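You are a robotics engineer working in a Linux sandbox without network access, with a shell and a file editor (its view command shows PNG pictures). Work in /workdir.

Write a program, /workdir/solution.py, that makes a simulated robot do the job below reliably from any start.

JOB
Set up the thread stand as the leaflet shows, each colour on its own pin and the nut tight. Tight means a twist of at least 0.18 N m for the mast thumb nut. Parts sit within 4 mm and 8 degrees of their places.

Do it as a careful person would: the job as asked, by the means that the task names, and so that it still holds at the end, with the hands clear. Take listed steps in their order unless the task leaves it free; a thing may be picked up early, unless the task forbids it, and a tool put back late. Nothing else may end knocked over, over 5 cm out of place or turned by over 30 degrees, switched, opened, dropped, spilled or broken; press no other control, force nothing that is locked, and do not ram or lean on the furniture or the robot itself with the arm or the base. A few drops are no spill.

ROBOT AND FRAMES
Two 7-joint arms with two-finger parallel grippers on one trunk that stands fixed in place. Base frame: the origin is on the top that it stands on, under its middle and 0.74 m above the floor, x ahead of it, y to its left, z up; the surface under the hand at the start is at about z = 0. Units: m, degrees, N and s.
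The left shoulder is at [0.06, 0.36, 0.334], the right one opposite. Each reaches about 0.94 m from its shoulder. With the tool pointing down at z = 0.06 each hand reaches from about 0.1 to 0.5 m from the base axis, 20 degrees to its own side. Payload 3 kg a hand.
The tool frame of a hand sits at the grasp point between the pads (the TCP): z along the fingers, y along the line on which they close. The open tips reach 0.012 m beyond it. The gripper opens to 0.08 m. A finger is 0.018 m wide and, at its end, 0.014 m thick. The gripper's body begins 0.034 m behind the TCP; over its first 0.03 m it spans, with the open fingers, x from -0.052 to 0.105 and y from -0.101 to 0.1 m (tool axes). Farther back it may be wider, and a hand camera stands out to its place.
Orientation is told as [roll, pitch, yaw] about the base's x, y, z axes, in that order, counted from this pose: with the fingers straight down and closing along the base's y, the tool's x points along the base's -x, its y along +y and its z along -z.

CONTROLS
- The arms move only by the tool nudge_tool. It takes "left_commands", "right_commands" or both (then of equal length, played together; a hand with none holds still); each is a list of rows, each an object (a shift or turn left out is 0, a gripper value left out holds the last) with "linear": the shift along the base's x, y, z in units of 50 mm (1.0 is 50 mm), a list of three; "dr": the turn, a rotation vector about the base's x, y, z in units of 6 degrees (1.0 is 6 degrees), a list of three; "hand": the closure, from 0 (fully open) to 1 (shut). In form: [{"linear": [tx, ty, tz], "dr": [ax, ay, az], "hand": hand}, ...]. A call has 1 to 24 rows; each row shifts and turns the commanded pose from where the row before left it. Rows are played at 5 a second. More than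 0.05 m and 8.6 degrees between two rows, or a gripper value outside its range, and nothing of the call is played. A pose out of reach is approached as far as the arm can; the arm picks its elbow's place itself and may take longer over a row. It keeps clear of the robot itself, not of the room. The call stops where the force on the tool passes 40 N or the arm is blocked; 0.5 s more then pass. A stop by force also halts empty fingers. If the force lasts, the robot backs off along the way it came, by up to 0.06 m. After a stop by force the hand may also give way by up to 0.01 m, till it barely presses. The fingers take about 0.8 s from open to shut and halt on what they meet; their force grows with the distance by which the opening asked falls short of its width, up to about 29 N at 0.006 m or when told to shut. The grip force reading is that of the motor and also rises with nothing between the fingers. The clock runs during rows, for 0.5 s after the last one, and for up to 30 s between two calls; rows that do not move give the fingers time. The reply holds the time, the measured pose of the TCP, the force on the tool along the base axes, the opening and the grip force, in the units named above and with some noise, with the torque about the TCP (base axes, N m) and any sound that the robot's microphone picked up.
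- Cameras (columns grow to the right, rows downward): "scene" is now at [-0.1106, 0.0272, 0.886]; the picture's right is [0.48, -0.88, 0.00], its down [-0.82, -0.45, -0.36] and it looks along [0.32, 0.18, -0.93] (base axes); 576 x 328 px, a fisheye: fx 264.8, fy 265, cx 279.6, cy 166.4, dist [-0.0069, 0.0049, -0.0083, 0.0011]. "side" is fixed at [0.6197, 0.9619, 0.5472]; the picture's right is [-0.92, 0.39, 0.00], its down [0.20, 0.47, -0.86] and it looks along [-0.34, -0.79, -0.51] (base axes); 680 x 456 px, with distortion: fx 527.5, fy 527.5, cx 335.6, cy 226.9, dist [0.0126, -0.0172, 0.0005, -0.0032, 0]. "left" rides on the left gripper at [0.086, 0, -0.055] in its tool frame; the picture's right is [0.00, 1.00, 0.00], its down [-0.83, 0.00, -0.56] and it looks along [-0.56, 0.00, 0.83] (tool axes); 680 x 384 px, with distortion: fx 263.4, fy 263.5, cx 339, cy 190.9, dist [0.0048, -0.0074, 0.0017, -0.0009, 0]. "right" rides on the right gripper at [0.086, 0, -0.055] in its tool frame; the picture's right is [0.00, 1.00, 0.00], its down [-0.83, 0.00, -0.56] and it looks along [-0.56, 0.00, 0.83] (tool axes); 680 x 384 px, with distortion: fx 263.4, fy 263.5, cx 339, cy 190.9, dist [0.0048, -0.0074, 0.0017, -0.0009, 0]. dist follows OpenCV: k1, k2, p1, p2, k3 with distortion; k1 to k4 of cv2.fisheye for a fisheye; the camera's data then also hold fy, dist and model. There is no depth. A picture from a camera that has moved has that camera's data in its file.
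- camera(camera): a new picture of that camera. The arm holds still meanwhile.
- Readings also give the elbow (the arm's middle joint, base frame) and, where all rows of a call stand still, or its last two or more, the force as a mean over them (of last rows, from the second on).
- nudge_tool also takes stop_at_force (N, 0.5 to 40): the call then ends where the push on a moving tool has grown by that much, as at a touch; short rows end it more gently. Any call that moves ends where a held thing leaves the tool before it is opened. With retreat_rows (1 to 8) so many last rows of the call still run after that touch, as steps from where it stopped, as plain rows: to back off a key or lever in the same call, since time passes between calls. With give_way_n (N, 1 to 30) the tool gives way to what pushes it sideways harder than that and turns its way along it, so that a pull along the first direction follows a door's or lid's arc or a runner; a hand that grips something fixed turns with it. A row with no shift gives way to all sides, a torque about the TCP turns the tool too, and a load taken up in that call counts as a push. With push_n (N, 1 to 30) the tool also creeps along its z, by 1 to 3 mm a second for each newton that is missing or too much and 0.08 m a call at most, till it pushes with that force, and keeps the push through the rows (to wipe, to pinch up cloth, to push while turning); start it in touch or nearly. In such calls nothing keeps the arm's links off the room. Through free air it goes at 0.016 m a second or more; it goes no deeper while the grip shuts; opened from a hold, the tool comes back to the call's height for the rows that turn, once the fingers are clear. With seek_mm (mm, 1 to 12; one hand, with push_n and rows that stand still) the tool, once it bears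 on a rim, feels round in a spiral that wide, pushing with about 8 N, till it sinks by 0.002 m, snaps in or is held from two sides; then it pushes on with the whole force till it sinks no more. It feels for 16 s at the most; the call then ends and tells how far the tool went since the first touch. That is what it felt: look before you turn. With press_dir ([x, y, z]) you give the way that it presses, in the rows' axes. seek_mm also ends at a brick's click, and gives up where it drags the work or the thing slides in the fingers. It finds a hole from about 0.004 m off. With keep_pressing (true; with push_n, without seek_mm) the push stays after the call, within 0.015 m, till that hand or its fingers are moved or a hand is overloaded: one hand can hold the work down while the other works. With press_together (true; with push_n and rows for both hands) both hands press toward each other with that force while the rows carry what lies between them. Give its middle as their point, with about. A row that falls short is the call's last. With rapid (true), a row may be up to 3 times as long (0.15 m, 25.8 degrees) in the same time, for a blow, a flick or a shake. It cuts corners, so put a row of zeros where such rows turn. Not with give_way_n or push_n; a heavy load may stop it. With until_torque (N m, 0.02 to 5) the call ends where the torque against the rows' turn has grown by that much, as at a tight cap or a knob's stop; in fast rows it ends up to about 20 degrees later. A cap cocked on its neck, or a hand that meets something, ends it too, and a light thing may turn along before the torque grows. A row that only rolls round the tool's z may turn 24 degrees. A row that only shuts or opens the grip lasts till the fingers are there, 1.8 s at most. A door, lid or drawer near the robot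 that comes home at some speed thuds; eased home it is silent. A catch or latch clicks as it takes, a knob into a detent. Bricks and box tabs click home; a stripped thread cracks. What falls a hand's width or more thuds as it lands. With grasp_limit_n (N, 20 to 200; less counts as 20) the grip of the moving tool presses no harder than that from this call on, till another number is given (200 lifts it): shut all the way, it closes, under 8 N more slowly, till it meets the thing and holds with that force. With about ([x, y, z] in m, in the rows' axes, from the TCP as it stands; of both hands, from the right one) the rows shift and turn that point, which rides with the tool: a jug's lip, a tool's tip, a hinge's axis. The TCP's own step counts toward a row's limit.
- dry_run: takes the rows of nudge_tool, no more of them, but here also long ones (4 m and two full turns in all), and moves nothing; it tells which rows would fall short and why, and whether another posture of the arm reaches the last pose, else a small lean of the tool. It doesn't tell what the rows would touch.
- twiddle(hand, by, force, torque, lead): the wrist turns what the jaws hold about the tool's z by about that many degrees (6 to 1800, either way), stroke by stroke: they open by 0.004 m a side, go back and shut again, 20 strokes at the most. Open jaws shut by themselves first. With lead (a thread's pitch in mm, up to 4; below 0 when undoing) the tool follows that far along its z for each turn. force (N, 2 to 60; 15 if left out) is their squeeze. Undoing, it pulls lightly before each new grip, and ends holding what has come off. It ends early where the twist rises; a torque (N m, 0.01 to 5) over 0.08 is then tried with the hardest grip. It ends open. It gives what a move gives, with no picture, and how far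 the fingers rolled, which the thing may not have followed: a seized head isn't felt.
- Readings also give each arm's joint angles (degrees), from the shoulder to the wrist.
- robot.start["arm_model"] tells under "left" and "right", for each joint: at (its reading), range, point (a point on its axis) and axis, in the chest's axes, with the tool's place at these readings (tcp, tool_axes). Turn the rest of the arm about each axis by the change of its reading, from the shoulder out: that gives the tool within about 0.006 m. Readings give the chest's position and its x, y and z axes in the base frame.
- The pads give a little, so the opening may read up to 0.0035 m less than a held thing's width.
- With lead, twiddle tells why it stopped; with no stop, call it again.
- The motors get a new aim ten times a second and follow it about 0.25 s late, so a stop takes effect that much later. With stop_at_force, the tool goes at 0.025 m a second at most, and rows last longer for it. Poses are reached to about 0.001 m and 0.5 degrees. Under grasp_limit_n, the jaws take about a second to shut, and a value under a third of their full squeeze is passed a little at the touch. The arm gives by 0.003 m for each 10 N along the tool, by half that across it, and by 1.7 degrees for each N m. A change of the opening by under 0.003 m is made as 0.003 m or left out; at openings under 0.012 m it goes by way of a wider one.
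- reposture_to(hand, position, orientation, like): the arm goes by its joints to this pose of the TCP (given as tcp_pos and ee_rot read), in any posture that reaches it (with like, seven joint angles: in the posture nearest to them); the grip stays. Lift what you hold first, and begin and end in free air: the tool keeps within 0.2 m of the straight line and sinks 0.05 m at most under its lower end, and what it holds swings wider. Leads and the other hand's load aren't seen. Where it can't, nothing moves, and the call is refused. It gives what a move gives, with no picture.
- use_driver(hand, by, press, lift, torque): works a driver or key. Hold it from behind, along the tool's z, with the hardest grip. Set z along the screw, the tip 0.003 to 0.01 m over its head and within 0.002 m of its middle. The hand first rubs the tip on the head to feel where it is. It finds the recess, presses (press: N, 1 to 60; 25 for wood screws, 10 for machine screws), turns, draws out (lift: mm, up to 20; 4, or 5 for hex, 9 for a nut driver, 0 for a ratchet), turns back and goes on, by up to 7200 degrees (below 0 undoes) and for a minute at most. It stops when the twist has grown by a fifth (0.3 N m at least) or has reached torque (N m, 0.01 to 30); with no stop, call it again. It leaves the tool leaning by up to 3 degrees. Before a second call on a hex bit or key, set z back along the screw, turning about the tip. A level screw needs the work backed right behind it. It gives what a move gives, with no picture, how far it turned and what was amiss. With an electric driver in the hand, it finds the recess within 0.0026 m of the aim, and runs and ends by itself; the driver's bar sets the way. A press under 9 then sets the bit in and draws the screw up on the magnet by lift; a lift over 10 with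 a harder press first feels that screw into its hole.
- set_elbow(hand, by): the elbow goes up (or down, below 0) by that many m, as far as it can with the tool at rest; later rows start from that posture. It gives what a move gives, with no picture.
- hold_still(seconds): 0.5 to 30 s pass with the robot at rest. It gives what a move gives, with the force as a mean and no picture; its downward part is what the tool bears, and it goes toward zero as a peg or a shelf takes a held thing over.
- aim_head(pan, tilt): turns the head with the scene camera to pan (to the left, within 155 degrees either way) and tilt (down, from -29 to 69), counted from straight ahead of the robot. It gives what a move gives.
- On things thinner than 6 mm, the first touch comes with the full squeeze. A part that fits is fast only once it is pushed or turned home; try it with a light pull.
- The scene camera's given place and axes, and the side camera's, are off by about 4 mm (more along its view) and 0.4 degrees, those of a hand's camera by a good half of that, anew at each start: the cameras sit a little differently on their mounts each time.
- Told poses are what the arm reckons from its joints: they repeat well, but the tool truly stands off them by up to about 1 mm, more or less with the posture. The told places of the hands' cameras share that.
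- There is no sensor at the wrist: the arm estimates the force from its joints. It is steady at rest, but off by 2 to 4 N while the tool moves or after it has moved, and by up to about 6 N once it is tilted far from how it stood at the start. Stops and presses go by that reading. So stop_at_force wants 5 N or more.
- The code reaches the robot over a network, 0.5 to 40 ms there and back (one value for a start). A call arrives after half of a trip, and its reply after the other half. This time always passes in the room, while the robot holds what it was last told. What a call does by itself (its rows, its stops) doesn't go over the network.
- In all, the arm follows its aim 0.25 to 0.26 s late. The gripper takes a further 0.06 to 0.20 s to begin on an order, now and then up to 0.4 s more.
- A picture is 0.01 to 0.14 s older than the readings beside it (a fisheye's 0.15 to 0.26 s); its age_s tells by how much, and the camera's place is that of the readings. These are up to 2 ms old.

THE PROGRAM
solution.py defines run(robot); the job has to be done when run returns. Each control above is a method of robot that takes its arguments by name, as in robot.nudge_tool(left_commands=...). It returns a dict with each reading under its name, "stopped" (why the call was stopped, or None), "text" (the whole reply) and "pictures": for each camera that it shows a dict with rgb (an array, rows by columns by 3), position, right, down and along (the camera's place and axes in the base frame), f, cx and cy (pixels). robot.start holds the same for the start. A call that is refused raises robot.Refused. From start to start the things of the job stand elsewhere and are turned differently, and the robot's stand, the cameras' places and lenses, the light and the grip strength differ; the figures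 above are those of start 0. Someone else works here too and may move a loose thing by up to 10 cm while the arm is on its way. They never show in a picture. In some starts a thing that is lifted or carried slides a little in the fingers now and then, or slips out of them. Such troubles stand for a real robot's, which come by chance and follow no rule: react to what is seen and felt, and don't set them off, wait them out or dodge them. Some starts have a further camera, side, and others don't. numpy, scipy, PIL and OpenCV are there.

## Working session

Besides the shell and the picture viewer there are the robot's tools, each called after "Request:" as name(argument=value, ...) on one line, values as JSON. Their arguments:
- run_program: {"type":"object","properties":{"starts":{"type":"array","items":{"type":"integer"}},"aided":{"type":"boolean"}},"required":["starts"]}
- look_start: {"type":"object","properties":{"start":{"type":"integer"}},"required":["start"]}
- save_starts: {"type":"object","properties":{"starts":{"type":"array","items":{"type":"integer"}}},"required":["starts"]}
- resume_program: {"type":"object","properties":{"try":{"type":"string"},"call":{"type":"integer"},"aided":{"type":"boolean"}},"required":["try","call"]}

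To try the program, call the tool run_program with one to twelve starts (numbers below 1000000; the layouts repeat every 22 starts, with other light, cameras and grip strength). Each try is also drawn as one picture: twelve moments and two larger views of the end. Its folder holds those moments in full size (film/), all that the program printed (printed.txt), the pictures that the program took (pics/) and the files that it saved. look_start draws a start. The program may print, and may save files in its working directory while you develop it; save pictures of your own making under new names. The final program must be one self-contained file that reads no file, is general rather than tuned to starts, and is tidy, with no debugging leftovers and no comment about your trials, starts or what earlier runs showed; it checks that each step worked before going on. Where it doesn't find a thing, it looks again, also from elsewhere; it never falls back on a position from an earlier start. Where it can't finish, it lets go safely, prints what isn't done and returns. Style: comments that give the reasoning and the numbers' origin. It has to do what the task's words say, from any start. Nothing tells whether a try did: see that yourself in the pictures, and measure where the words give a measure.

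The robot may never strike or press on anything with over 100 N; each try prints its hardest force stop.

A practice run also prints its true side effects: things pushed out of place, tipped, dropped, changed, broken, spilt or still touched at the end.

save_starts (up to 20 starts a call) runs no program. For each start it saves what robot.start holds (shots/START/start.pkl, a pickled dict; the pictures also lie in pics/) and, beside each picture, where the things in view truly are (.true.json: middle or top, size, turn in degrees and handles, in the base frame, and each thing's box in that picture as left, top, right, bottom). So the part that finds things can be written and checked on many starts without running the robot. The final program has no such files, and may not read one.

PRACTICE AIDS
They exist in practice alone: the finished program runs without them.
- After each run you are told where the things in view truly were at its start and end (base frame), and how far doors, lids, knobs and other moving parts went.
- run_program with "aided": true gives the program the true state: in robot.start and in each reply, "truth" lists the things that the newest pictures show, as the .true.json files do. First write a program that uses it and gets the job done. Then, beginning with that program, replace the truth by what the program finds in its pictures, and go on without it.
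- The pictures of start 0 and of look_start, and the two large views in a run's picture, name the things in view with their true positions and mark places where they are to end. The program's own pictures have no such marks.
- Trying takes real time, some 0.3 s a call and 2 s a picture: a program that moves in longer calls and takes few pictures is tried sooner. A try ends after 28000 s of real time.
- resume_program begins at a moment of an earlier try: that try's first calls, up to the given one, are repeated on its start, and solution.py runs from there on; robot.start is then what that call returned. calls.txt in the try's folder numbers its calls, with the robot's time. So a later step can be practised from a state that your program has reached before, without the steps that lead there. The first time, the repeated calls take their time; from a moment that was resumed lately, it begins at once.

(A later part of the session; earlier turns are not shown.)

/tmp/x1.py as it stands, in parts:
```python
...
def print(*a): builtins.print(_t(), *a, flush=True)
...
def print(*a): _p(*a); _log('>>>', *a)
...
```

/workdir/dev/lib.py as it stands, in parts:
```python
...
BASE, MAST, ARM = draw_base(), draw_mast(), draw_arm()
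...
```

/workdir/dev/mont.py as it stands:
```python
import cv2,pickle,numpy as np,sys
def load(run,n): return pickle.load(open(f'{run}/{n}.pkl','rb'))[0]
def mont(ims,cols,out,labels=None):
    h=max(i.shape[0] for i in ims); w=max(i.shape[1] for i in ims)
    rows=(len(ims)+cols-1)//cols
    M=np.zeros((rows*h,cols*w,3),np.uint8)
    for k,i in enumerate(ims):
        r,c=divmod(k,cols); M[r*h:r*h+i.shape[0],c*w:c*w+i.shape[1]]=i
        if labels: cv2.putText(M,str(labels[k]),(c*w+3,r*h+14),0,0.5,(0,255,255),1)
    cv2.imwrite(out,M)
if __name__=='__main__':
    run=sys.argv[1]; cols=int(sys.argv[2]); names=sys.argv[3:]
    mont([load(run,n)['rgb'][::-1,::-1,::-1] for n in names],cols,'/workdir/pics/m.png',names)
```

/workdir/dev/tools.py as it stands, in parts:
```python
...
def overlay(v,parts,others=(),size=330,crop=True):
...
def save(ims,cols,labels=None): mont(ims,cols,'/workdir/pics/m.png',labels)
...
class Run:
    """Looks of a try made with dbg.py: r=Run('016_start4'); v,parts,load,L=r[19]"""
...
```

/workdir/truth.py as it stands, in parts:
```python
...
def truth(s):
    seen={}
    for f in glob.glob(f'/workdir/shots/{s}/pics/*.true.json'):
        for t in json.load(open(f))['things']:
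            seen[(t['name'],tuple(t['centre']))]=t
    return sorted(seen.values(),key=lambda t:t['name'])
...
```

```bash
cd /workdir/dev; cat src/9b_job.py; cat dbg.py; cat tools.py
```

```text
# ------------------------------------------------------------------- the job

HOVER = 0.012  # a part is aimed from this far over its pin
MISSES = [(0, 0), (0, 0), (1, 0), (-1, 0), (0, 1), (0, -1)]  # in units of a seat's play, along the tool's x and y
LET_FALL = 6 * MM  # the most that a part is let fall onto the table
GOOD_ENOUGH = 2.5  # the cost of a plan that needs no bettering
TWIST, LEAST_TWIST = 0.3, 0.22  # N m: asked for, and accepted; the job wants 0.18

Plan = namedtuple('Plan', 'cost way hand part width takes seat goals tips')


class Unfinished(Exception):
    """The job can't go on."""


class Job(Watch):
    def __init__(self, robot):
        super().__init__(robot)
        self.tried = Counter()  # a way that has failed gives way to others
        self.tight = False

    # ---- choosing what to do

    def effort(self, hand, part, options, cloud, level=0.0):
        """The cost of this hand's best stance for one of the options; infinite if it has none."""
        idle = other_hand(hand)
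        planner = Planner(self.world, hand, self.parked.get(idle, self.posture(idle)), part)
        stances = planner.stances(options, cloud, level)
        return stances[0][0] if stances else np.inf

    def best_plan(self, part, holds, seat, goals, tips=(0,), to_beat=np.inf):
        """The cheapest way to take the part in one of the holds and put it at one of the goal poses."""
        best, (drop, level) = None, (seat.drop, goals[0][2, 3] + seat.entry) if seat else (LET_FALL, 0)
        for cost, hold, width, tools in holds:
            if cost + 1 > to_beat:
                break
            takes = pick_options(self.world, part, tools, width)
            puts = takes and place_options(self.world, part, goals, hold, width, drop, tips)
            cloud = np.r_[hand_points(width)[::5], carry(inverse(hold), part.shape.bulk)]
            for hand in HANDS if puts else ():
                way = part, hand, round(cost, 2), width
                total = cost + 1.5 * self.tried[way] + 0.3 * (hand != self.hand) + self.effort(hand, part, takes, cloud)
                if total < to_beat:
                    total += self.effort(hand, part, puts, cloud, level)
                if total < to_beat:
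                    best, to_beat = Plan(total, way, hand, part, width, takes, seat, goals, tips), total
        return best

    def poses_on(self, seat):
        return [self.place_of(seat) @ spin for spin in spins(SPINS.get(seat.shape, 36))]

    def direct_plan(self, part, seat, to_beat=np.inf):
        holds = grips(part)
        if seat.shape is NUT:  # it is turned about the tool's own axis
            holds = [grip for grip in holds if grip[1][2, 2] < -0.999]
        return self.best_plan(part, holds, seat, self.poses_on(seat), to_beat=to_beat)

    def pairs(self, seats):
        """Which loose parts may go to which of these seats."""
        parts = self.loose(seats[0].shape)
        if seats[0].shape is not CONE:
            return [(part, seats[0]) for part in parts]
        which, where = linear_sum_assignment([[thread_misfit(part, seat.name) for seat in seats] for part in parts])
        return [(parts[index], seats[other]) for index, other in zip(which, where)]

    def choose(self, seats):
        """The easiest part first: that clears the way for the others."""
        best = None
        for part, seat in self.pairs(seats):
            best = self.direct_plan(part, seat, best.cost if best else np.inf) or best
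            if best and best.cost < GOOD_ENOUGH:
                break
        for part, seat in self.pairs(seats):
            best = best or self.staging_plan(part, seat)
        if best is None:
            raise Mishap(f'no way is found to take a {seats[0].shape.name}')
        return best

    def free_spots(self, part):
        """Places on the mast's board or on the bare table beside it, the roomiest first."""
        base, board = self.known(BASE)[0], self.world.floors[1:]
        spots = np.array([(x, y, 0.0) for x in np.arange(0.2, 0.53, 0.02)
                          for y in np.arange(self.world.rest.pose[1, 3] - 0.08, base.pose[1, 3] + 0.05, 0.02)])
        off_board = plane_distances(spots, board)[:, 0, [0, 1, 3, 4]].max(axis=1)
        spots[:, 2] = np.where(off_board < 0, BOARD_TOP, 0)
        spots = spots[abs(off_board) > part.shape.radius + 0.01]
        room = plane_distances(spots + UP * 4 * MM, self.world.obstacles(part)).max(axis=2).min(axis=1)
        order = np.argsort(-np.minimum(room, 0.1) + 0.1 * np.hypot(spots[:, 0] - 0.38, spots[:, 1]))
        chosen = []
        for spot in spots[order][room[order] > part.shape.radius + 0.015]:
            if all(np.linalg.norm(spot - other) > 0.05 for other in chosen):
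                chosen.append(spot)
        return chosen[:6]

    def staging_plan(self, part, seat):
        """A part that no one grip brings to its seat is first put down elsewhere: stood up, if
        it can be, and else as it lies, in the open."""
        spots, lying = self.free_spots(part), part.pose
        for spot in spots:
            part.pose = pose(spot)
            onward = self.direct_plan(part, seat)
            part.pose = lying
            plan = onward and self.best_plan(part, grips(part), None, standing_poses(spot), TIPS.get(part.shape, (0,)))
            if plan:
                return plan
        for spot in spots:
            if np.linalg.norm((spot - part.middle)[:2]) > 0.04:
                plan = self.best_plan(part, any_grips(part), None, lying_poses(part, spot))
                if plan:
                    return plan
        return None

    # ---- taking and putting

    def take(self, plan):
        """Look from the station and again from just over the part, so that a part that is being
        moved shows as two pictures that disagree; then grip it and lift it."""
        part, planned = plan.part, plan.part.pose
        top = carry(planned, part.shape.bulk)[:, 2].max()
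        self.use(plan.hand)
        self.set_gap(opening(plan.width))
        hold = inverse(planned) @ self.approach(plan.takes, level=top)
        views, above = [], self.tool
        for last in (False, True):
            views.append(self.look())
            self.watch(views[-1])
            others = self.in_view(part)
            if distance(part.pose, planned) < 6 * MM and settle(part, views, others, (6, 4, 3, 2))[0] < GONE:
                self.world.forget(part)
                raise Mishap(f'a {part.shape.name} is not where it was')
            tool = part.pose @ hold
            room = room_left(carry(leg(self.tool, tool, 0.015), self.cloud), self.world.obstacles(part)).min()
            if distance(part.pose, planned) > 6 * MM or angle_between(part.pose[:3, 2], planned[:3, 2]) > 6 * DEG or room < 0:
                raise Mishap(f'things have changed round a {part.shape.name}')
            goal = tool if last else between(tool, above, ramp(top + 0.024, tool[2, 3], above[2, 3]))
            if not self.feel_to(goal, 0.01) and distance(self.tool, goal) > 3 * MM:
                raise Mishap(f'the hand met something on its way down to a {part.shape.name}')
        self.set_gap(0)
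        if abs(self.gap - plan.width) > 0.25 * plan.width + 3 * MM:
            self.release(opening(plan.width))
            raise Mishap(f'the jaws did not get hold of a {part.shape.name}')
        self.load, self.hold = part, centred(part.shape, inverse(part.pose) @ self.tool)
        if not self.feel_to(shifted(self.tool, above[:3, 3] - tool[:3, 3]), force=20):
            raise Mishap(f'the {part.shape.name} does not come free')

    def put_down(self, goals, tips):
        part, width = self.load, self.gap
        tool = self.approach(place_options(self.world, part, goals, self.hold, width, LET_FALL, tips))
        view = self.look()
        view.screens = np.r_[view.screens, part.solids()]
        self.watch(view)
        if room_left(carry(leg(self.tool, tool, 0.015), self.cloud), self.world.obstacles(part)).min() < 0:
            raise Mishap('the spot is no longer free')
        self.feel_to(shifted(tool, UP * 0.015))
        self.feel_to(shifted(tool, -UP * 2 * MM), 2 * MM)
        self.release(opening(width))
        if tilt(part.pose) < 30 * DEG:  # it falls square onto its foot
            part.pose = levelled(part.pose)
        self.feel_to(shifted(self.tool, UP * 0.03))

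    def aimed(self, seat, end, height, miss=(0, 0)):
        """The tool pose that holds the load at a height over its seat; end tells how it is turned."""
        tool = self.carrier(seat).pose @ at_height(end, seat.local[2, 3] + height) @ self.hold
        across = tool[:3, 1] * [1, 1, 0]
        return shifted(tool, seat.play * (miss[0] * np.cross(UP, across) + miss[1] * across))

    def look_from_aside(self, seat):
        """The load hides its pin, so the first picture is taken from a step aside."""
        here, solids = self.tool, self.world.obstacles(self.load)
        asides = [shifted(here, here[:3, 1] * [1, 1, 0] * step) for step in (0.03, -0.03, 0.015, -0.015, 0)]
        room = room_left(carry(np.array(asides), self.cloud), solids)
        self.feel_to(asides[np.minimum(room, 0.01).argmax()])
        view = self.look_at_load()
        self.watch(view)
        self.track(seat, [view])
        self.feel_to(here)
        return view

    def aim(self, seat, end, aside):
        """Hover over the pin till a picture shows load and pin in line."""
        for _ in range(4):
            hover = self.aimed(seat, end, seat.entry + HOVER)
            if np.linalg.norm((hover - self.tool)[:2, 3]) > 0.015:
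                raise Mishap(f'the seat of the {seat.name} has moved')
            if not self.feel_to(at_height(hover, max(hover[2, 3], self.tool[2, 3]))) or not self.feel_to(hover):
                raise Mishap(f'the {seat.name} met something over its seat')
            self.track(seat, [aside, self.look_at_load()])
            if distance(self.aimed(seat, end, seat.entry + HOVER), self.tool) < 2 * MM:
                return
        raise Mishap(f'the {seat.name} does not come to rest over its seat')

    def height_over(self, seat):
        return (inverse(self.place_of(seat)) @ self.load.pose)[2, 3]

    def thread(self, seat, end, miss):
        """Lower the load onto its pin, as far as the hand can follow. False if it has met the rim instead."""
        least = seat.entry - seat.lead if seat.shape is NUT else end[2, 3] - seat.local[2, 3]
        for height, step in ((seat.entry + 3 * MM, 3 * MM), (seat.entry - seat.lead - 2 * MM, 2 * MM), (least - MM, 4 * MM)):
            if height < self.height_over(seat) and not self.feel_to(self.aimed(seat, end, height, miss), step):
                break
        if seat.shape is NUT and self.height_over(seat) < seat.entry + 2 * MM:
            # A light push while it turns centres the nut on the stud's tip and starts the thread.
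            self.nudge([{'dr': [0, 0, -2]}] * 20, push_n=5)
            if self.height_over(seat) > least:
                self.feel_to(shifted(self.tool, UP * HOVER))
                self.nudge([{'dr': [0, 0, 2]}] * 20)
            return self.height_over(seat) < least
        return self.height_over(seat) < least + 4 * MM

    def put_on(self, seat, width):
        part = self.load
        options = place_options(self.world, part, self.poses_on(seat), self.hold, width, seat.drop)
        wound_back = (lambda posture: posture[6]) if seat.shape is NUT else None
        tool = self.approach(options, level=self.place_of(seat)[2, 3] + seat.entry, extra_cost=wound_back)
        end = inverse(self.carrier(seat).pose) @ tool @ inverse(self.hold)
        aside = self.look_from_aside(seat)
        for miss in MISSES:
            self.aim(seat, end, aside)
            if self.thread(seat, end, miss):
                break
            print(f'The {seat.name} has met the rim of its seat.')
        else:
            self.feel_to(shifted(self.tool, UP * HOVER))
            raise Mishap(f'the {seat.name} does not go on')
        self.release(opening(width))
        seat.part = part
        if seat.shape is NUT:
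            self.tighten(seat)
        self.check(seat)

    def tighten(self, seat):
        """Run the nut down stroke by stroke, with the tool on the stud's axis, up to the twist."""
        place = self.place_of(seat)
        height = (inverse(place) @ seat.part.pose)[2, 3] + GRIPS[NUT][0][0] * MM
        self.feel_to(pose(place[:3, 3] + height * place[:3, 2], self.tool[:3, :3]))
        for _ in range(8):  # a call makes about 2.5 turns, and the stud has 6 left
            stopped = self.call('twiddle', hand=self.hand, by=1800, lead=1.0, torque=TWIST) or ''
            slipping = re.search(r'at about ([0-9.]+) N m', stopped)
            self.tight = 'rose to the torque' in stopped or bool(slipping) and float(slipping[1]) >= LEAST_TWIST
            if self.tight or 'nothing' in stopped:
                break
        self.set_gap(0.05)

    def check(self, seat):
        """Draw the hand off and see that the part is home; if not, it counts as loose again."""
        part, place = seat.part, self.place_of(seat)
        part.pose = place
        top = place[2, 3] + max(seat.entry, part.shape.height)
        self.feel_to(at_height(self.tool, max(self.tool[2, 3], top + 0.024)), force=12)
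        views = [self.look()]
        self.track(seat, views)
        if not self.sits(seat, views):
            views += self.views_round(place[:3, 3], 0.22)
            self.track(seat, views)
            if not self.sits(seat, views):
                seat.part = None
                if part.score < FOUND:
                    self.world.forget(part)
                raise Mishap(f'the {seat.name} is not home')
        print(f'The {seat.name} is on.')

    # ---- the whole

    def set_aside(self):
        """Put the load down on a free spot: standing if the grip allows it, or else as it hangs."""
        part = self.load
        spots = self.free_spots(part)
        for goals, tips in ([(standing_poses(spot), TIPS.get(part.shape, (0,))) for spot in spots]
                            + [(lying_poses(part, spot), (0,)) for spot in spots]):
            try:
                self.put_down(goals, tips)
            except Mishap as mishap:
                print(f'Elsewhere: {mishap}.')
            if not self.load:
                return
        raise Unfinished(f'there is nowhere to put the {part.shape.name}')

    def deliver(self, plan):
        for tries_left in (2, 1, 0):
            try:
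                return self.put_on(plan.seat, plan.width) if plan.seat else self.put_down(plan.goals, plan.tips)
            except Mishap as mishap:
                if not self.load or not tries_left:
                    raise
                print(f'Once more: {mishap}.')
        return None

    def do_step(self, seats):
        for _ in range(6 + 4 * len(seats)):
            wanting = [seat for seat in seats if seat.part is None]
            if not wanting:
                return
            try:
                if not self.loose(wanting[0].shape):
                    self.hunt(wanting[0].shape)
                plan = self.choose(wanting)
                self.tried[plan.way] += 1
                self.take(plan)
                self.deliver(plan)
            except Mishap as mishap:
                print(f'Once more: {mishap}.')
                if self.load:
                    self.set_aside()
        if any(seat.part is None for seat in seats):
            raise Unfinished('the tries are used up')

    def do(self):
        self.survey()
        for seats in self.steps:
            self.do_step(seats)


def run(robot):
    job = Job(robot)
    try:
        job.do()
    except (Unfinished, Mishap) as reason:
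        print(f'Stopping: {reason}.')
    job.park()


# ======== DEBUG ========
import pickle, time, builtins, traceback
np.set_printoptions(precision=1, suppress=True, linewidth=200)
_J = []
def _t(): return f"[{_J[0].readings['time_s']:6.1f} {time.process_time():4.0f} c{_N[0]} p{_N[1]}]"
_N = [0, 0]
def print(*a): builtins.print(_t(), *a, flush=True)
def _log(*a):
    with open('log.txt', 'a') as f: builtins.print(_t(), *a, file=f)
_p = print
def print(*a): _p(*a); _log('>>>', *a)
def _d(p): return f"{p.shape.name} {p.pose[:3,3]*1e3} tilt {tilt(p.pose)/DEG:.1f} yaw {heading(p.pose)/DEG:.1f} s{p.score:.2f}"
_call = Rig.call
def call(s, control, **k):
    t = s.readings['time_s']; q = s.posture(s.hand); _N[0] += 1
    try: r = _call(s, control, **k)
    except Mishap as e:
        _log('REFUSED', control, s.hand, e); raise
    x = ''
    if control == 'reposture_to':
        like = np.radians(k['like']) * s.world.arms[s.hand].signs
        x = f"dq {np.degrees(like-q).round()} err {np.degrees(abs(like-s.posture(s.hand)).max()):.1f} room {s.planner().room(strides(q, like, .2)).min()*1e3:.0f}"
    else: x = ' '.join(f'{a}={b}' for a, b in k.items() if 'commands' not in a)
    R = s.readings
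    _log(f"  {control[:5]} {s.hand[0]} {R['time_s']-t:.1f}s {s.tool[:3,3]*1e3} {np.array(R[s.hand+'_ee_rot'])} F{np.array(R[s.hand+'_ft_force'])} gap {s.gap*1e3:.1f} {x}", (r or '')[:90], *re.findall(r'heard.*', R['text']))
    return r
Rig.call = call
_look = Rig.look
def look(s):
    rep = s.robot.camera(camera=s.hand); _N[1] += 1; _N[0] += 1
    pic = rep['pictures'][s.hand]
    v = View(pic, s.cameras[s.hand], s.tool, s.gap); v.n = _N[1]
    with open('looks.pkl', 'ab') as f:
        pickle.dump(dict(n=_N[1], hand=s.hand, tool=s.tool, gap=s.gap, offset=v.camera.offset, gains=v.camera.gains, pic={a: b for a, b in pic.items() if a != 'rgb'},
                     parts=[(p.shape.name, p.pose, p is s.load) for p in s.world.parts], hold=s.hold, truth=rep.get('truth')), f)
    _log('  look', _N[1]); s._truth = rep.get('truth')
    return v
Rig.look = look
def _err(s, p):
    ts = [t for t in (s._truth or []) if p.shape.name.split()[-1] == t['name'].split()[-1]]
    if not ts: return ''
    m = p.middle if p.shape is not BASE else p.pose[:3, 3] + UP * .045
    t = min(ts, key=lambda t: np.linalg.norm(m - t['centre']))
    return f"ERR {(m - t['centre'])*1e3} tt {t['tilt']} ty {t['yaw']}"
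def _wrap(cls, name, after):
    old = getattr(cls, name)
    def new(s, *a, **k):
        r = old(s, *a, **k); after(s, r, *a); return r
    setattr(cls, name, new)
_wrap(Watch, 'survey', lambda s, r: [_log('SURVEY', _d(p), np.median(p.tints, axis=0)*100 if p.tints else '') for p in s.world.parts] and print('survey', len(s.world.parts), 'parts'))
_wrap(Watch, 'calibrate', lambda s, r, v: v and _log('CAL', v[0].camera.offset[:3]*1e3, v[0].camera.offset[3:]/DEG*10, _d(s.known(BASE)[0])))
_wrap(Watch, 'track', lambda s, r, seat, v: _log('TRACK', [x.n for x in v], _d(s.known(BASE)[0]), _err(s, s.known(BASE)[0]), '|', _d(s.known(MAST)[0]) + _err(s, s.known(MAST)[0]) if seat.carrier is MAST else ''))
_wrap(Watch, 'look_at_load', lambda s, r: _log('LOAD', r.n, f'{s.load.score:.2f}', 'hold', s.hold[:3,3]*1e3, turn_of(s.hold[:3,:3].T @ s._h0[:3,:3])/DEG, 'moved', (inverse(s.hold)[:3,3]-inverse(s._h0)[:3,3])*1e3, _err(s, s.load)))
_wrap(Watch, 'sits', lambda s, r, seat, v: _log('SITS', r, [x.n for x in v], _d(seat.part), 'off', (inverse(s.place_of(seat)) @ seat.part.pose)[:3,3]*1e3, _err(s, seat.part)))
_wrap(Job, 'choose', lambda s, r, seats: _log('PLAN', r.hand, _d(r.part), '->', r.seat.name if r.seat else 'STAGE', f'cost {r.cost:.1f}'))
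_wrap(Job, 'thread', lambda s, r, seat, *a: _log('THREAD', r, f'height {s.height_over(seat)*1e3:.1f} entry {seat.entry*1e3:.0f}'))
def _took(s, r, plan): s._h0 = s.hold; _log('TOOK', _d(s.load), f'gap {s.gap*1e3:.1f} lean {180-tilt(s.hold)/DEG:.0f}')
_wrap(Job, 'take', _took)
_init = Rig.__init__
def init(s, robot): _init(s, robot); _J[:] = [s]
Rig.__init__ = init
_run = run
def run(robot):
    try: _run(robot)
    except Exception: print(traceback.format_exc())
    print('END')
import pickle,sys,time
sys.path.insert(0,'/workdir/dev');sys.path.insert(0,'/workdir')
from lib import *
from mont import mont
np.set_printoptions(precision=1,suppress=True,linewidth=170)
MOUNT=pose([.086,0,-.055],turn(turn_of(np.c_[[0,1,0],[-.83,0,-.56],[-.56,0,.83]])))
def view(run,name,cam,gap=.08):
    p=pickle.load(open(f'/workdir/runs/{run}/{name}.pkl','rb'))[0]
    told=pose(p['position'],turn(turn_of(np.c_[p['right'],p['down'],p['along']])))
    return View(p,cam,told@inverse(MOUNT),gap)
def P(shape,x,y,z=0,yaw=0): return Part(shape,pose(np.array([x,y,z])*MM,about_z(yaw*DEG)))
def desc(p): return f"{p.shape.name} {(p.pose[:3,3]*1e3)} tilt {tilt(p.pose)/DEG:.1f} yaw {heading(p.pose)/DEG:.1f}"
def overlay(v,parts,others=(),size=330,crop=True):
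    uvs=[];cols=[]
    for p in parts:
        pts,n,off,cl,sh=matches(p,v,2,in_the_way(p,v,list(others)+list(parts)))
        if len(pts): uvs.append(v.pixels(carry(inverse(v.pose),pts)));cols+= [(0,255,0) if c>.5 and abs(o)<.8 else (0,0,255) for o,c in zip(off,cl)]
    uv=np.concatenate(uvs) if uvs else np.zeros((0,2))
    if crop and len(uv):
        c=(uv.min(0)+uv.max(0))/2; sc=size/((uv.max(0)-uv.min(0)).max()*1.15+10); sz=(size,size)
    else: c=np.array([340,192]);sc=1;sz=(680,384)
    A=np.array([[-sc,0,sz[0]/2+sc*c[0]],[0,-sc,sz[1]/2+sc*c[1]]])
    im=cv2.warpAffine(np.clip(v.image,0,255).astype(np.uint8)[...,::-1].copy(),A,sz,flags=cv2.INTER_CUBIC)
    for a,col in zip(uv@A[:,:2].T+A[:,2],cols): cv2.circle(im,tuple(np.round(a*16).astype(int)),16 if crop else 8,col,-1,cv2.LINE_AA,4)
    return im
def save(ims,cols,labels=None): mont(ims,cols,'/workdir/pics/m.png',labels)
import glob,re
SH={s.name:s for s in (BASE,MAST,ARM,PAD,HOLDER,CONE,SPACER,NUT)}
class Run:
    """Looks of a try made with dbg.py: r=Run('016_start4'); v,parts,load,L=r[19]"""
    def __init__(s,name):
        s.dir=glob.glob(f'/workdir/runs/{name}*')[0];s.L={};f=open(s.dir+'/looks.pkl','rb')
        try:
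            while True: l=pickle.load(f);s.L[l['n']]=l
        except EOFError: pass
        s.files=sorted((p for p in glob.glob(s.dir+'/pics/*.png') if not p.split('/')[-1].startswith('000')),key=lambda p:int(p.split('/')[-1].split('_')[0]));s.cams={h:Camera() for h in HANDS}
    def __getitem__(s,n):
        l=s.L[n];cam=s.cams[l['hand']];cam.offset=l['offset'].copy();cam.gains=l['gains']
        v=View(dict(l['pic'],rgb=cv2.imread(s.files[n-1])[...,::-1].copy()),cam,l['tool'],l['gap']);v.n=n
        parts=[Part(SH[a],p) for a,p,_ in l['parts']];load=next((p for p,x in zip(parts,l['parts']) if x[2]),None)
        return v,parts,load,l
```

View /workdir/start0/pics/000_side.png

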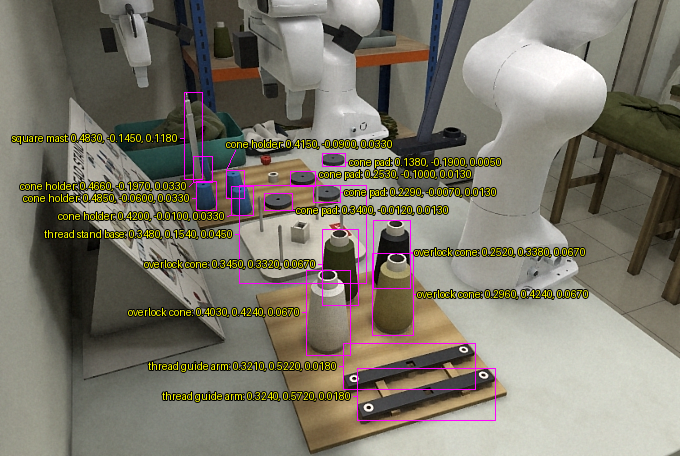

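```bash
cd /workdir/runs/018_start5; grep -n "PLAN.*mast" log.txt | head; n=$(grep -n "PLAN.*mast" log.txt | head -1 | cut -d: -f1); sed -n "$n,$((n+45))p" log.txt | cut -c1-230
```

```text
371:[ 502.6   69 c265 p57] PLAN right mast [ 486.1 -244.5    9.2] tilt 0.1 yaw -1.1 s0.60 -> mast cost 3.5
428:[ 583.8   70 c311 p63] PLAN left mast [ 300.1 -163.7   34.5] tilt 0.0 yaw -149.9 s0.81 -> mast cost 3.8
450:[ 612.7   81 c330 p66] PLAN left mast [ 310.7 -167.7   15.2] tilt 89.7 yaw -46.7 s0.81 -> STAGE cost 3.2
464:[ 647.3   84 c342 p68] PLAN left mast [ 308.8 -168.5   16.7] tilt 90.8 yaw -59.8 s0.82 -> STAGE cost 3.0
471:[ 657.5   85 c346 p69] PLAN left mast [ 534.2 -166.3    6. ] tilt 3.8 yaw 1.8 s0.82 -> mast cost 3.7
477:[ 662.9   86 c350 p70] PLAN left mast [ 528.2 -166.1   16.5] tilt 0.1 yaw 3.5 s0.36 -> mast cost 4.2
497:[ 686.7  108 c368 p74] PLAN left mast [ 316.2 -176.3   15.5] tilt 90.0 yaw -45.6 s0.63 -> STAGE cost 3.5
507:[ 720.1  111 c376 p75] PLAN left mast [ 314.4 -173.3    5.9] tilt 87.6 yaw 99.5 s0.95 -> STAGE cost 4.1
513:[ 729.2  114 c380 p77] PLAN left mast [ 312.7 -175.5   14.6] tilt 89.2 yaw 121.4 s0.83 -> STAGE cost 2.8
518:[ 734.8  117 c383 p78] PLAN left mast [ 314.7 -173.1    6. ] tilt 87.8 yaw 92.7 s0.97 -> STAGE cost 4.2
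[ 502.6   69 c265 p57] PLAN right mast [ 486.1 -244.5    9.2] tilt 0.1 yaw -1.1 s0.60 -> mast cost 3.5
[ 504.5   69 c266 p57]   nudge r 1.9s [412.6  -7.8 115.3] [  2.3   9.6 -28.7] F[-0.6 -1.4  1.5] gap 20.7  
[ 505.9   69 c267 p57]   nudge r 1.4s [412.6  -7.8 161. ] [  2.3   9.6 -28.7] F[-1.4 -2.1  0. ] gap 20.7  
[ 507.2   69 c268 p57]   repos r 1.3s [ 508.9 -118.3  258.8] [ 12.1   6.2 -31.6] F[-1.7 -1.   0.8] gap 20.7 dq [-12. -12.  -5.   0.   3.   5. -15.] err 2.6 room 20 
[ 508.6   69 c269 p57]   repos r 1.4s [ 486.1 -244.9  262. ] [ 0.1  0.1 -1.2] F[-1.4 -0.7  0. ] gap 20.7 dq [-10.  -9.  -1.   7. -18.   7. -29.] err 0.1 room 22 
[ 508.6   69 c270 p58]   look 58
[ 510.0   69 c271 p58]   nudge r 1.4s [ 486.3 -244.9  252.3] [ 0.2  0.1 -1.6] F[0.8 0.2 0.9] gap 20.7 stop_at_force=7 
[ 510.0   69 c272 p59]   look 59
[ 513.1   69 c273 p59]   nudge r 3.1s [ 485.5 -244.3  199.3] [-0.4  0.  -6.2] F[-0.7 -0.2  0.9] gap 20.7 stop_at_force=7 
[ 514.7   69 c274 p59]   nudge r 1.6s [ 485.5 -244.5  199.2] [-0.3  0.  -5.9] F[-0.5 -0.5  1.1] gap 10.4  
[ 518.1   69 c275 p59]   nudge r 3.4s [ 485.8 -244.9  261.7] [-0.3  0.  -6.5] F[-0.7 -1.1 -1. ] gap 4.5 stop_at_force=20 
[ 518.1   69 c275 p59] TOOK mast [ 486.  -245.6   70.7] tilt 0.2 yaw -6.6 s0.78 gap 4.5 lean 0
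[ 519.9   69 c276 p59]   nudge r 1.8s [ 485.9 -244.5  351.7] [-0.3  0.  -6.5] F[-0.8 -1.4 -1. ] gap 4.5  
[ 521.3   69 c277 p59]   repos r 1.4s [449.7 -90.7 346.5] [ 0.1  0.1 19.3] F[-1.4 -1.6 -0.5] gap 4.5 dq [20.  6. -1. -5. -0. -1. -6.] err 0.1 room 22 
[ 523.4   69 c278 p59]   repos r 2.1s [357.4  48.8 339.6] [ 0.   0.  45.2] F[-0.9 -2.  -0.9] gap 4.5 dq [20.  6. -0. -5. -0. -1. -6.] err 0.3 room 22 
[ 526.3   69 c279 p59]   nudge r 2.9s [335.6  71.3 338.7] [-0.1  0.1 45.1] F[-1.1 -1.9 -2. ] gap 4.5 stop_at_force=7 
[ 526.3   69 c280 p60]   look 60
[ 526.3   69 c280 p60] LOAD 60 0.81 hold [-12.5  -0.1 196.6] [-0.2  4.3  0.1] moved [2.6 0.6 6. ] ERR [ 0.5  0.6 28.9] tt 0 ty -44.0
[ 526.3   69 c280 p60] TRACK [60] base [355.3  50.4   1. ] tilt 0.1 yaw 0.1 s0.85 ERR [0.3 0.4 1. ] tt 0 ty -90.0 | 
[ 528.5   69 c281 p60]   nudge r 2.2s [357.2  48.5 340. ] [ 0.   0.  45.1] F[-0.5  1.1 -0.7] gap 4.5 stop_at_force=7 
[ 529.9   69 c282 p60]   nudge r 1.4s [346.6  40.8 340.2] [-0.2 -4.2 45.5] F[ 0.  -1.  -2.6] gap 4.5 stop_at_force=7 
[ 533.6   69 c283 p60]   nudge r 3.7s [346.4  41.1 271.7] [ 0.  -4.7 45.4] F[-1.8 -0.9  0.4] gap 4.5 stop_at_force=7 stopped in row 3 (right hand): the force on the tool changed by as much as was asked; the 
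[ 535.3   69 c284 p60]   hold_ r 1.7s [346.4  41.1 271.7] [ 0.  -4.7 45.4] F[-1.8 -1.   0. ] gap 4.5 seconds=1.2 
[ 535.3   69 c284 p60] >>> Once more: the mast met something over its seat.
[ 536.9   69 c285 p60]   nudge r 1.6s [346.3  40.8 346.6] [ 0.  -4.6 45.4] F[-1.9 -1.3 -1.4] gap 4.5  
[ 537.6   69 c286 p60]   repos r 0.7s [346.   41.  344.5] [-0.2 -4.2 45.4] F[-0.9 -0.9 -1. ] gap 4.5 dq [ 2.  0. -2. -0. -1.  0.  1.] err 2.4 room 22 
[ 539.8   69 c287 p60]   nudge r 2.2s [324.8  61.9 344.8] [-0.2 -4.2 45.5] F[-1.1 -1.4 -0.9] gap 4.5 stop_at_force=7 
[ 539.8   69 c288 p61]   look 61
[ 539.8   69 c288 p61] LOAD 61 0.78 hold [-16.   -0.4 198.3] [ 0.2  5.5 -0.2] moved [ 3.4 -0.4  7.9] ERR [ 0.7  0.8 26.6] tt 4 ty -43.0
[ 539.8   69 c288 p61] TRACK [61] base [355.3  50.7   1.2] tilt 0.1 yaw 0.1 s0.86 ERR [0.3 0.7 1.2] tt 0 ty -90.0 | 
[ 541.9   69 c289 p61]   nudge r 2.1s [346.1  41.4 344.1] [-0.2 -4.2 45.4] F[-2.2 -1.4 -0.9] gap 4.5 stop_at_force=7 
[ 543.1   69 c290 p61]   nudge r 1.2s [345.   38.5 344.8] [ 0.4 -5.6 44.9] F[-1.3 -1.1 -2.6] gap 4.5 stop_at_force=7 
[ 546.9   69 c291 p61]   nudge r 3.8s [344.2  39.2 271. ] [-0.1 -5.8 44.9] F[-1.2 -0.8  0.6] gap 4.5 stop_at_force=7 stopped in row 3 (right hand): the force on the tool changed by as much as was asked; the 
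[ 548.6   69 c292 p61]   hold_ r 1.7s [343.9  38.4 271.1] [-0.1 -5.8 45. ] F[-1.4 -0.9 -0.8] gap 4.5 seconds=1.2 
[ 548.6   69 c292 p61] >>> Once more: the mast met something over its seat.
[ 550.2   69 c293 p61]   nudge r 1.6s [343.8  38.4 346. ] [-0.1 -5.7 45. ] F[-3.  -1.3  0.2] gap 4.5  
[ 550.9   69 c294 p61]   repos r 0.7s [343.8  38.4 345.9] [-0.1 -5.7 45. ] F[-2.9 -1.3  0.1] gap 4.5 dq [ 4.  0. -4. -0. -1.  0.  0.] err 3.9 room 22 
[ 553.0   69 c295 p61]   nudge r 2.1s [323.3  59.8 346.5] [ 0.4 -5.5 44.9] F[-2.  -0.9 -1.1] gap 4.5 stop_at_force=7 
[ 553.0   69 c296 p62]   look 62
[ 553.0   69 c296 p62] LOAD 62 0.81 hold [-17.1  -0.6 199.2] [ 0.3  6.  -0.2] moved [ 4.1 -0.4  8.9] ERR [ 1.1  1.  25.6] tt 5 ty -44.0
[ 553.0   69 c296 p62] TRACK [62] base [355.3  50.6   1.1] tilt 0.3 yaw 0.2 s0.81 ERR [0.3 0.6 1.1] tt 0 ty -90.0 | 
[ 555.2   69 c297 p62]   nudge r 2.2s [343.2  38.3 346. ] [-0.1 -5.7 45. ] F[ 0.3 -0.7 -1.1] gap 4.5 stop_at_force=7 
[ 556.3   69 c298 p62]   nudge r 1.1s [344.2  38.  345.6] [ 0.1 -6.1 45. ] F[-1.  -1.  -1.5] gap 4.5 stop_at_force=7 
[ 560.3   69 c299 p62]   nudge r 4.0s [344.1  36.3 270.8] [ 0.2 -6.3 45.3] F[-0.9 -1.5  0.5] gap 4.5 stop_at_force=7 stopped in row 3 (right hand): the force on the tool changed by as much as was asked; the 
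[ 562.0   69 c300 p62]   hold_ r 1.7s [344.1  36.3 270.8] [ 0.2 -6.3 45.3] F[-0.9 -1.5  0.1] gap 4.5 seconds=1.2 
[ 562.0   69 c300 p62] >>> Once more: the mast met something over its seat.
```

```bash
cd /workdir; cat truth.py; python3 - <<'EOF'
from truth import truth
import collections
for s in range(0,40):
    t=truth(s)
    t=t if isinstance(t,list) else list(t.values())
    m=[x for x in t if 'mast' in x['name']]
    print(s,[(x['centre'],x['yaw'],x['tilt']) for x in m][:1],end=' | ')
EOF
cat dev/fake.py
```

```text
import json,glob
def truth(s):
    seen={}
    for f in glob.glob(f'/workdir/shots/{s}/pics/*.true.json'):
        for t in json.load(open(f))['things']:
            seen[(t['name'],tuple(t['centre']))]=t
    return sorted(seen.values(),key=lambda t:t['name'])
if __name__=='__main__':
    import pickle
    for s in range(24):
        d=pickle.load(open(f'/workdir/shots/{s}/start.pkl','rb'))
        print('==',s,d['left_tcp_pos'],d['right_tcp_pos'],d['arm_model']['left']['point'][0],d['chest position'],list(d['pictures']))
        last=None;line=''
        for t in truth(s):
            if t['name']!=last:
                line+=' | '+t['name'].split()[-1]; last=t['name']
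            c=t['centre']; line+=f" ({c[0]*1000:.0f},{c[1]*1000:.0f}"+(f",{t['yaw']:.0f}d" if t['name'].split()[-1] in('base','arm','mast') else '')+')'
        print(line)
0 [([0.483, -0.145, 0.118], -90.0, 0)] | 1 [([0.483, -0.245, 0.118], -90.0, 0)] | 2 [([0.483, -0.345, 0.118], -90.0, 0)] | 3 [([0.483, -0.345, 0.118], -90.0, 0)] | 4 [([0.483, -0.145, 0.118], -90.0, 0)] | 5 [([0.483, -0.245, 0.118], -90.0, 0)] | 6 [([0.483, -0.295, 0.118], -90.0, 0)] | 7 [([0.483, -0.445, 0.118], -90.0, 0)] | 8 [([0.483, -0.445, 0.118], -90.0, 0)] | 9 [([0.483, -0.145, 0.118], -90.0, 0)] | 10 [([0.483, -0.345, 0.118], -90.0, 0)] | 11 [([0.483, -0.295, 0.118], -90.0, 0)] | 12 [([0.483, -0.245, 0.118], -90.0, 0)] | 13 [([0.483, -0.245, 0.118], -90.0, 0)] | 14 [([0.483, -0.445, 0.118], -90.0, 0)] | 15 [([0.483, -0.145, 0.118], -90.0, 0)] | 16 [([0.483, -0.445, 0.118], -90.0, 0)] | 17 [([0.483, -0.245, 0.118], -90.0, 0)] | 18 [([0.433, -0.345, 0.118], -90.0, 0)] | 19 [([0.483, -0.295, 0.118], -90.0, 0)] | 20 [([0.483, -0.145, 0.118], -90.0, 0)] | 21 [([0.483, -0.345, 0.118], -90.0, 0)] | 22 [([0.483, -0.145, 0.118], -90.0, 0)] | 23 [([0.483, -0.245, 0.118], -90.0, 0)] | 24 [([0.483, -0.345, 0.118], -90.0, 0)] | 25 [([0.483, -0.345, 0.118], -90.0, 0)] | 26 [([0.483, -0.145, 0.118], -90.0, 0)] | 27 [([0.483, -0.245, 0.118], -90.0, 0)] | 28 [([0.483, -0.295, 0.118], -90.0, 0)] | 29 [([0.483, -0.445, 0.118], -90.0, 0)] | 30 [([0.483, -0.445, 0.118], -90.0, 0)] | 31 [([0.483, -0.145, 0.118], -90.0, 0)] | 32 [([0.483, -0.345, 0.118], -90.0, 0)] | 33 [([0.483, -0.295, 0.118], -90.0, 0)] | 34 [([0.483, -0.245, 0.118], -90.0, 0)] | 35 [([0.483, -0.245, 0.118], -90.0, 0)] | 36 [([0.483, -0.445, 0.118], -90.0, 0)] | 37 [([0.483, -0.145, 0.118], -90.0, 0)] | 38 [([0.483, -0.445, 0.118], -90.0, 0)] |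 39 [([0.483, -0.245, 0.118], -90.0, 0)] | """Kinematic stand-in for the robot + perfect perception: tests planning only."""
from tools import *
import lib
from truth import truth
SH={s.name:s for s in (BASE,MAST,ARM,PAD,HOLDER,CONE,SPACER,NUT)}
class Fake:
    class Refused(Exception): pass
    def __init__(s,n):
        s.start=pickle.load(open(f'/workdir/shots/{n}/start.pkl','rb'));s.w=World(s.start);s.r=dict(s.start);s.log=[]
        s.q={h:np.radians(s.r[h+'_joint angles'])*s.w.arms[h].signs for h in HANDS};s.nsw=0;s.calls=0
    def tool(s,h): return pose(s.r[h+'_tcp_pos'],Rotation.from_euler('xyz',s.r[h+'_ee_rot'],degrees=True).as_matrix()@TOOL_DOWN)
    def put(s,h,T):
        s.r=dict(s.r);s.r['stopped']=None;s.r[h+'_tcp_pos']=T[:3,3];s.r[h+'_ee_rot']=Rotation.from_matrix(T[:3,:3]@TOOL_DOWN).as_euler('xyz',degrees=True)
        s.r[h+'_joint angles']=np.degrees(s.q[h]*s.w.arms[h].signs);s.calls+=1;return s.r
    def nudge_tool(s,**k):
        h='left' if 'left_commands' in k else 'right';T=s.tool(h);rows=k[h+'_commands'];assert len(rows)<=24
        for r in rows:
            d=np.array(r.get('linear',[0,0,0]))*.05;w=np.array(r.get('dr',[0,0,0]))*6*DEG
            assert np.linalg.norm(d)<=.05 and (np.linalg.norm(w)<8.6*DEG or 'push_n' in k),r
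            T=pose(T[:3,3]+d,turn(w)@T[:3,:3]);q,ok=s.w.arms[h].solve(s.q[h][None],T,rounds=4);s.q[h]=q[0]
            if not ok[0]: print('   !! unreachable',h,T[:3,3]*1e3,np.degrees(q[0]))
            if 'hand' in r: s.r=dict(s.r);s.r[h+'_finger_gap']=.08*(1-r['hand']) if r['hand']<1 else s.width
        return s.put(h,T)
    def hold_still(s,seconds): return s.r
    def twiddle(s,**k): return dict(s.r,stopped='rose to the torque')
    def dry_run(s,**k): return {'text':'ok'}
    def reposture_to(s,hand,position,orientation,like):
        s.q[hand]=np.radians(like)*s.w.arms[hand].signs;s.nsw+=1;return s.put(hand,s.w.arms[hand].tools(s.q[hand][None])[0])
class FJ(Job):
    def __init__(s,n):
        super().__init__(Fake(n));s.n=n;s.lay=[Part(SH[a],p) for a,p in pickle.load(open(f'/tmp/lay{n%22}.pkl','rb')) if a!='mast']
        m=[t for t in truth(n%22) if 'mast' in t['name']][0];s.lay.append(Part(MAST,pose([*m['centre'][:2],.008],about_z(m['yaw']*DEG))))
        for p in s.lay:
            p.score=1
            if tilt(p.pose)<14*DEG: p.pose=levelled(p.pose)
        s.line=''
    def look(s):
        class V: camera=s.cameras[s.hand];screens=np.zeros((0,18,4))
        return V()
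    def find(s,shape,views,area=None):
        if not s.known(shape): s.world.parts+=[p for p in s.lay if p.shape is shape]
        for p in s.known(shape): p.pose=shifted(p.pose,-UP*min(0,room_left(carry(p.pose[None],p.shape.bulk),s.world.floors)[0]))
    def calibrate(s,v): pass
    def watch(s,v): pass
    def track(s,a,b): pass
    def look_at_load(s): return s.look()
    def sits(s,a,b): return True
    def choose(s,seats):
        try: return super().choose(seats)
        except Mishap as e:
            for p,seat in s.pairs(seats):
                print('   NOWAY',desc(p),'rel mast',(p.pose[:2,3]-s.world.rest.pose[:2,3])*1e3)
                pickle.dump((s.world,s.parked,p,seat),open(f'/tmp/noway{s.n}{p.shape.name[:3]}.pkl','wb'))
                p.pose=pose([*s.free_spots(p)[0]]);return super().choose(seats)
    def take(s,plan):
        s.robot.width=plan.width;t=time.process_time();n=s.robot.nsw
        super().take(plan)
        s.line+=f" {plan.part.shape.name[:3]}{'' if plan.seat else '*'}{plan.hand[0].upper()}{plan.cost:.1f}"+(f"/{(180-tilt(s.hold)/DEG):.0f}" if tilt(s.hold)<177*DEG else '')
lib.settle=lambda *a,**k:(1,1)
import builtins
lib.print=lambda t:None if t.endswith('is on.') else builtins.print('  ',t)
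if __name__=='__main__':
  for n in map(int,sys.argv[1:]):
    t=time.process_time();j=FJ(n)
    try: j.do();j.park()
    except (Mishap,Unfinished) as e: print('  FAIL',e)
    print(n,j.line,'| swings',j.robot.nsw,'calls',j.robot.calls,f'{time.process_time()-t:.0f}s',flush=True)
```

```bash
cd /workdir/dev; export OMP_NUM_THREADS=1; python3 - <<'EOF'
from tools import *
r=Run('018_start5')
ims=[]
for n in (58,59,60):
    v,parts,load,l=r[n]
    m=[p for p in parts if p.shape is MAST][0]
    ims.append(overlay(v,[m],crop=False)); 
    im=overlay(v,[m],size=384); ims.append(np.pad(im,((0,0),(0,296),(0,0))))
save(ims,2)
EOF
```

```text
(no output)
```

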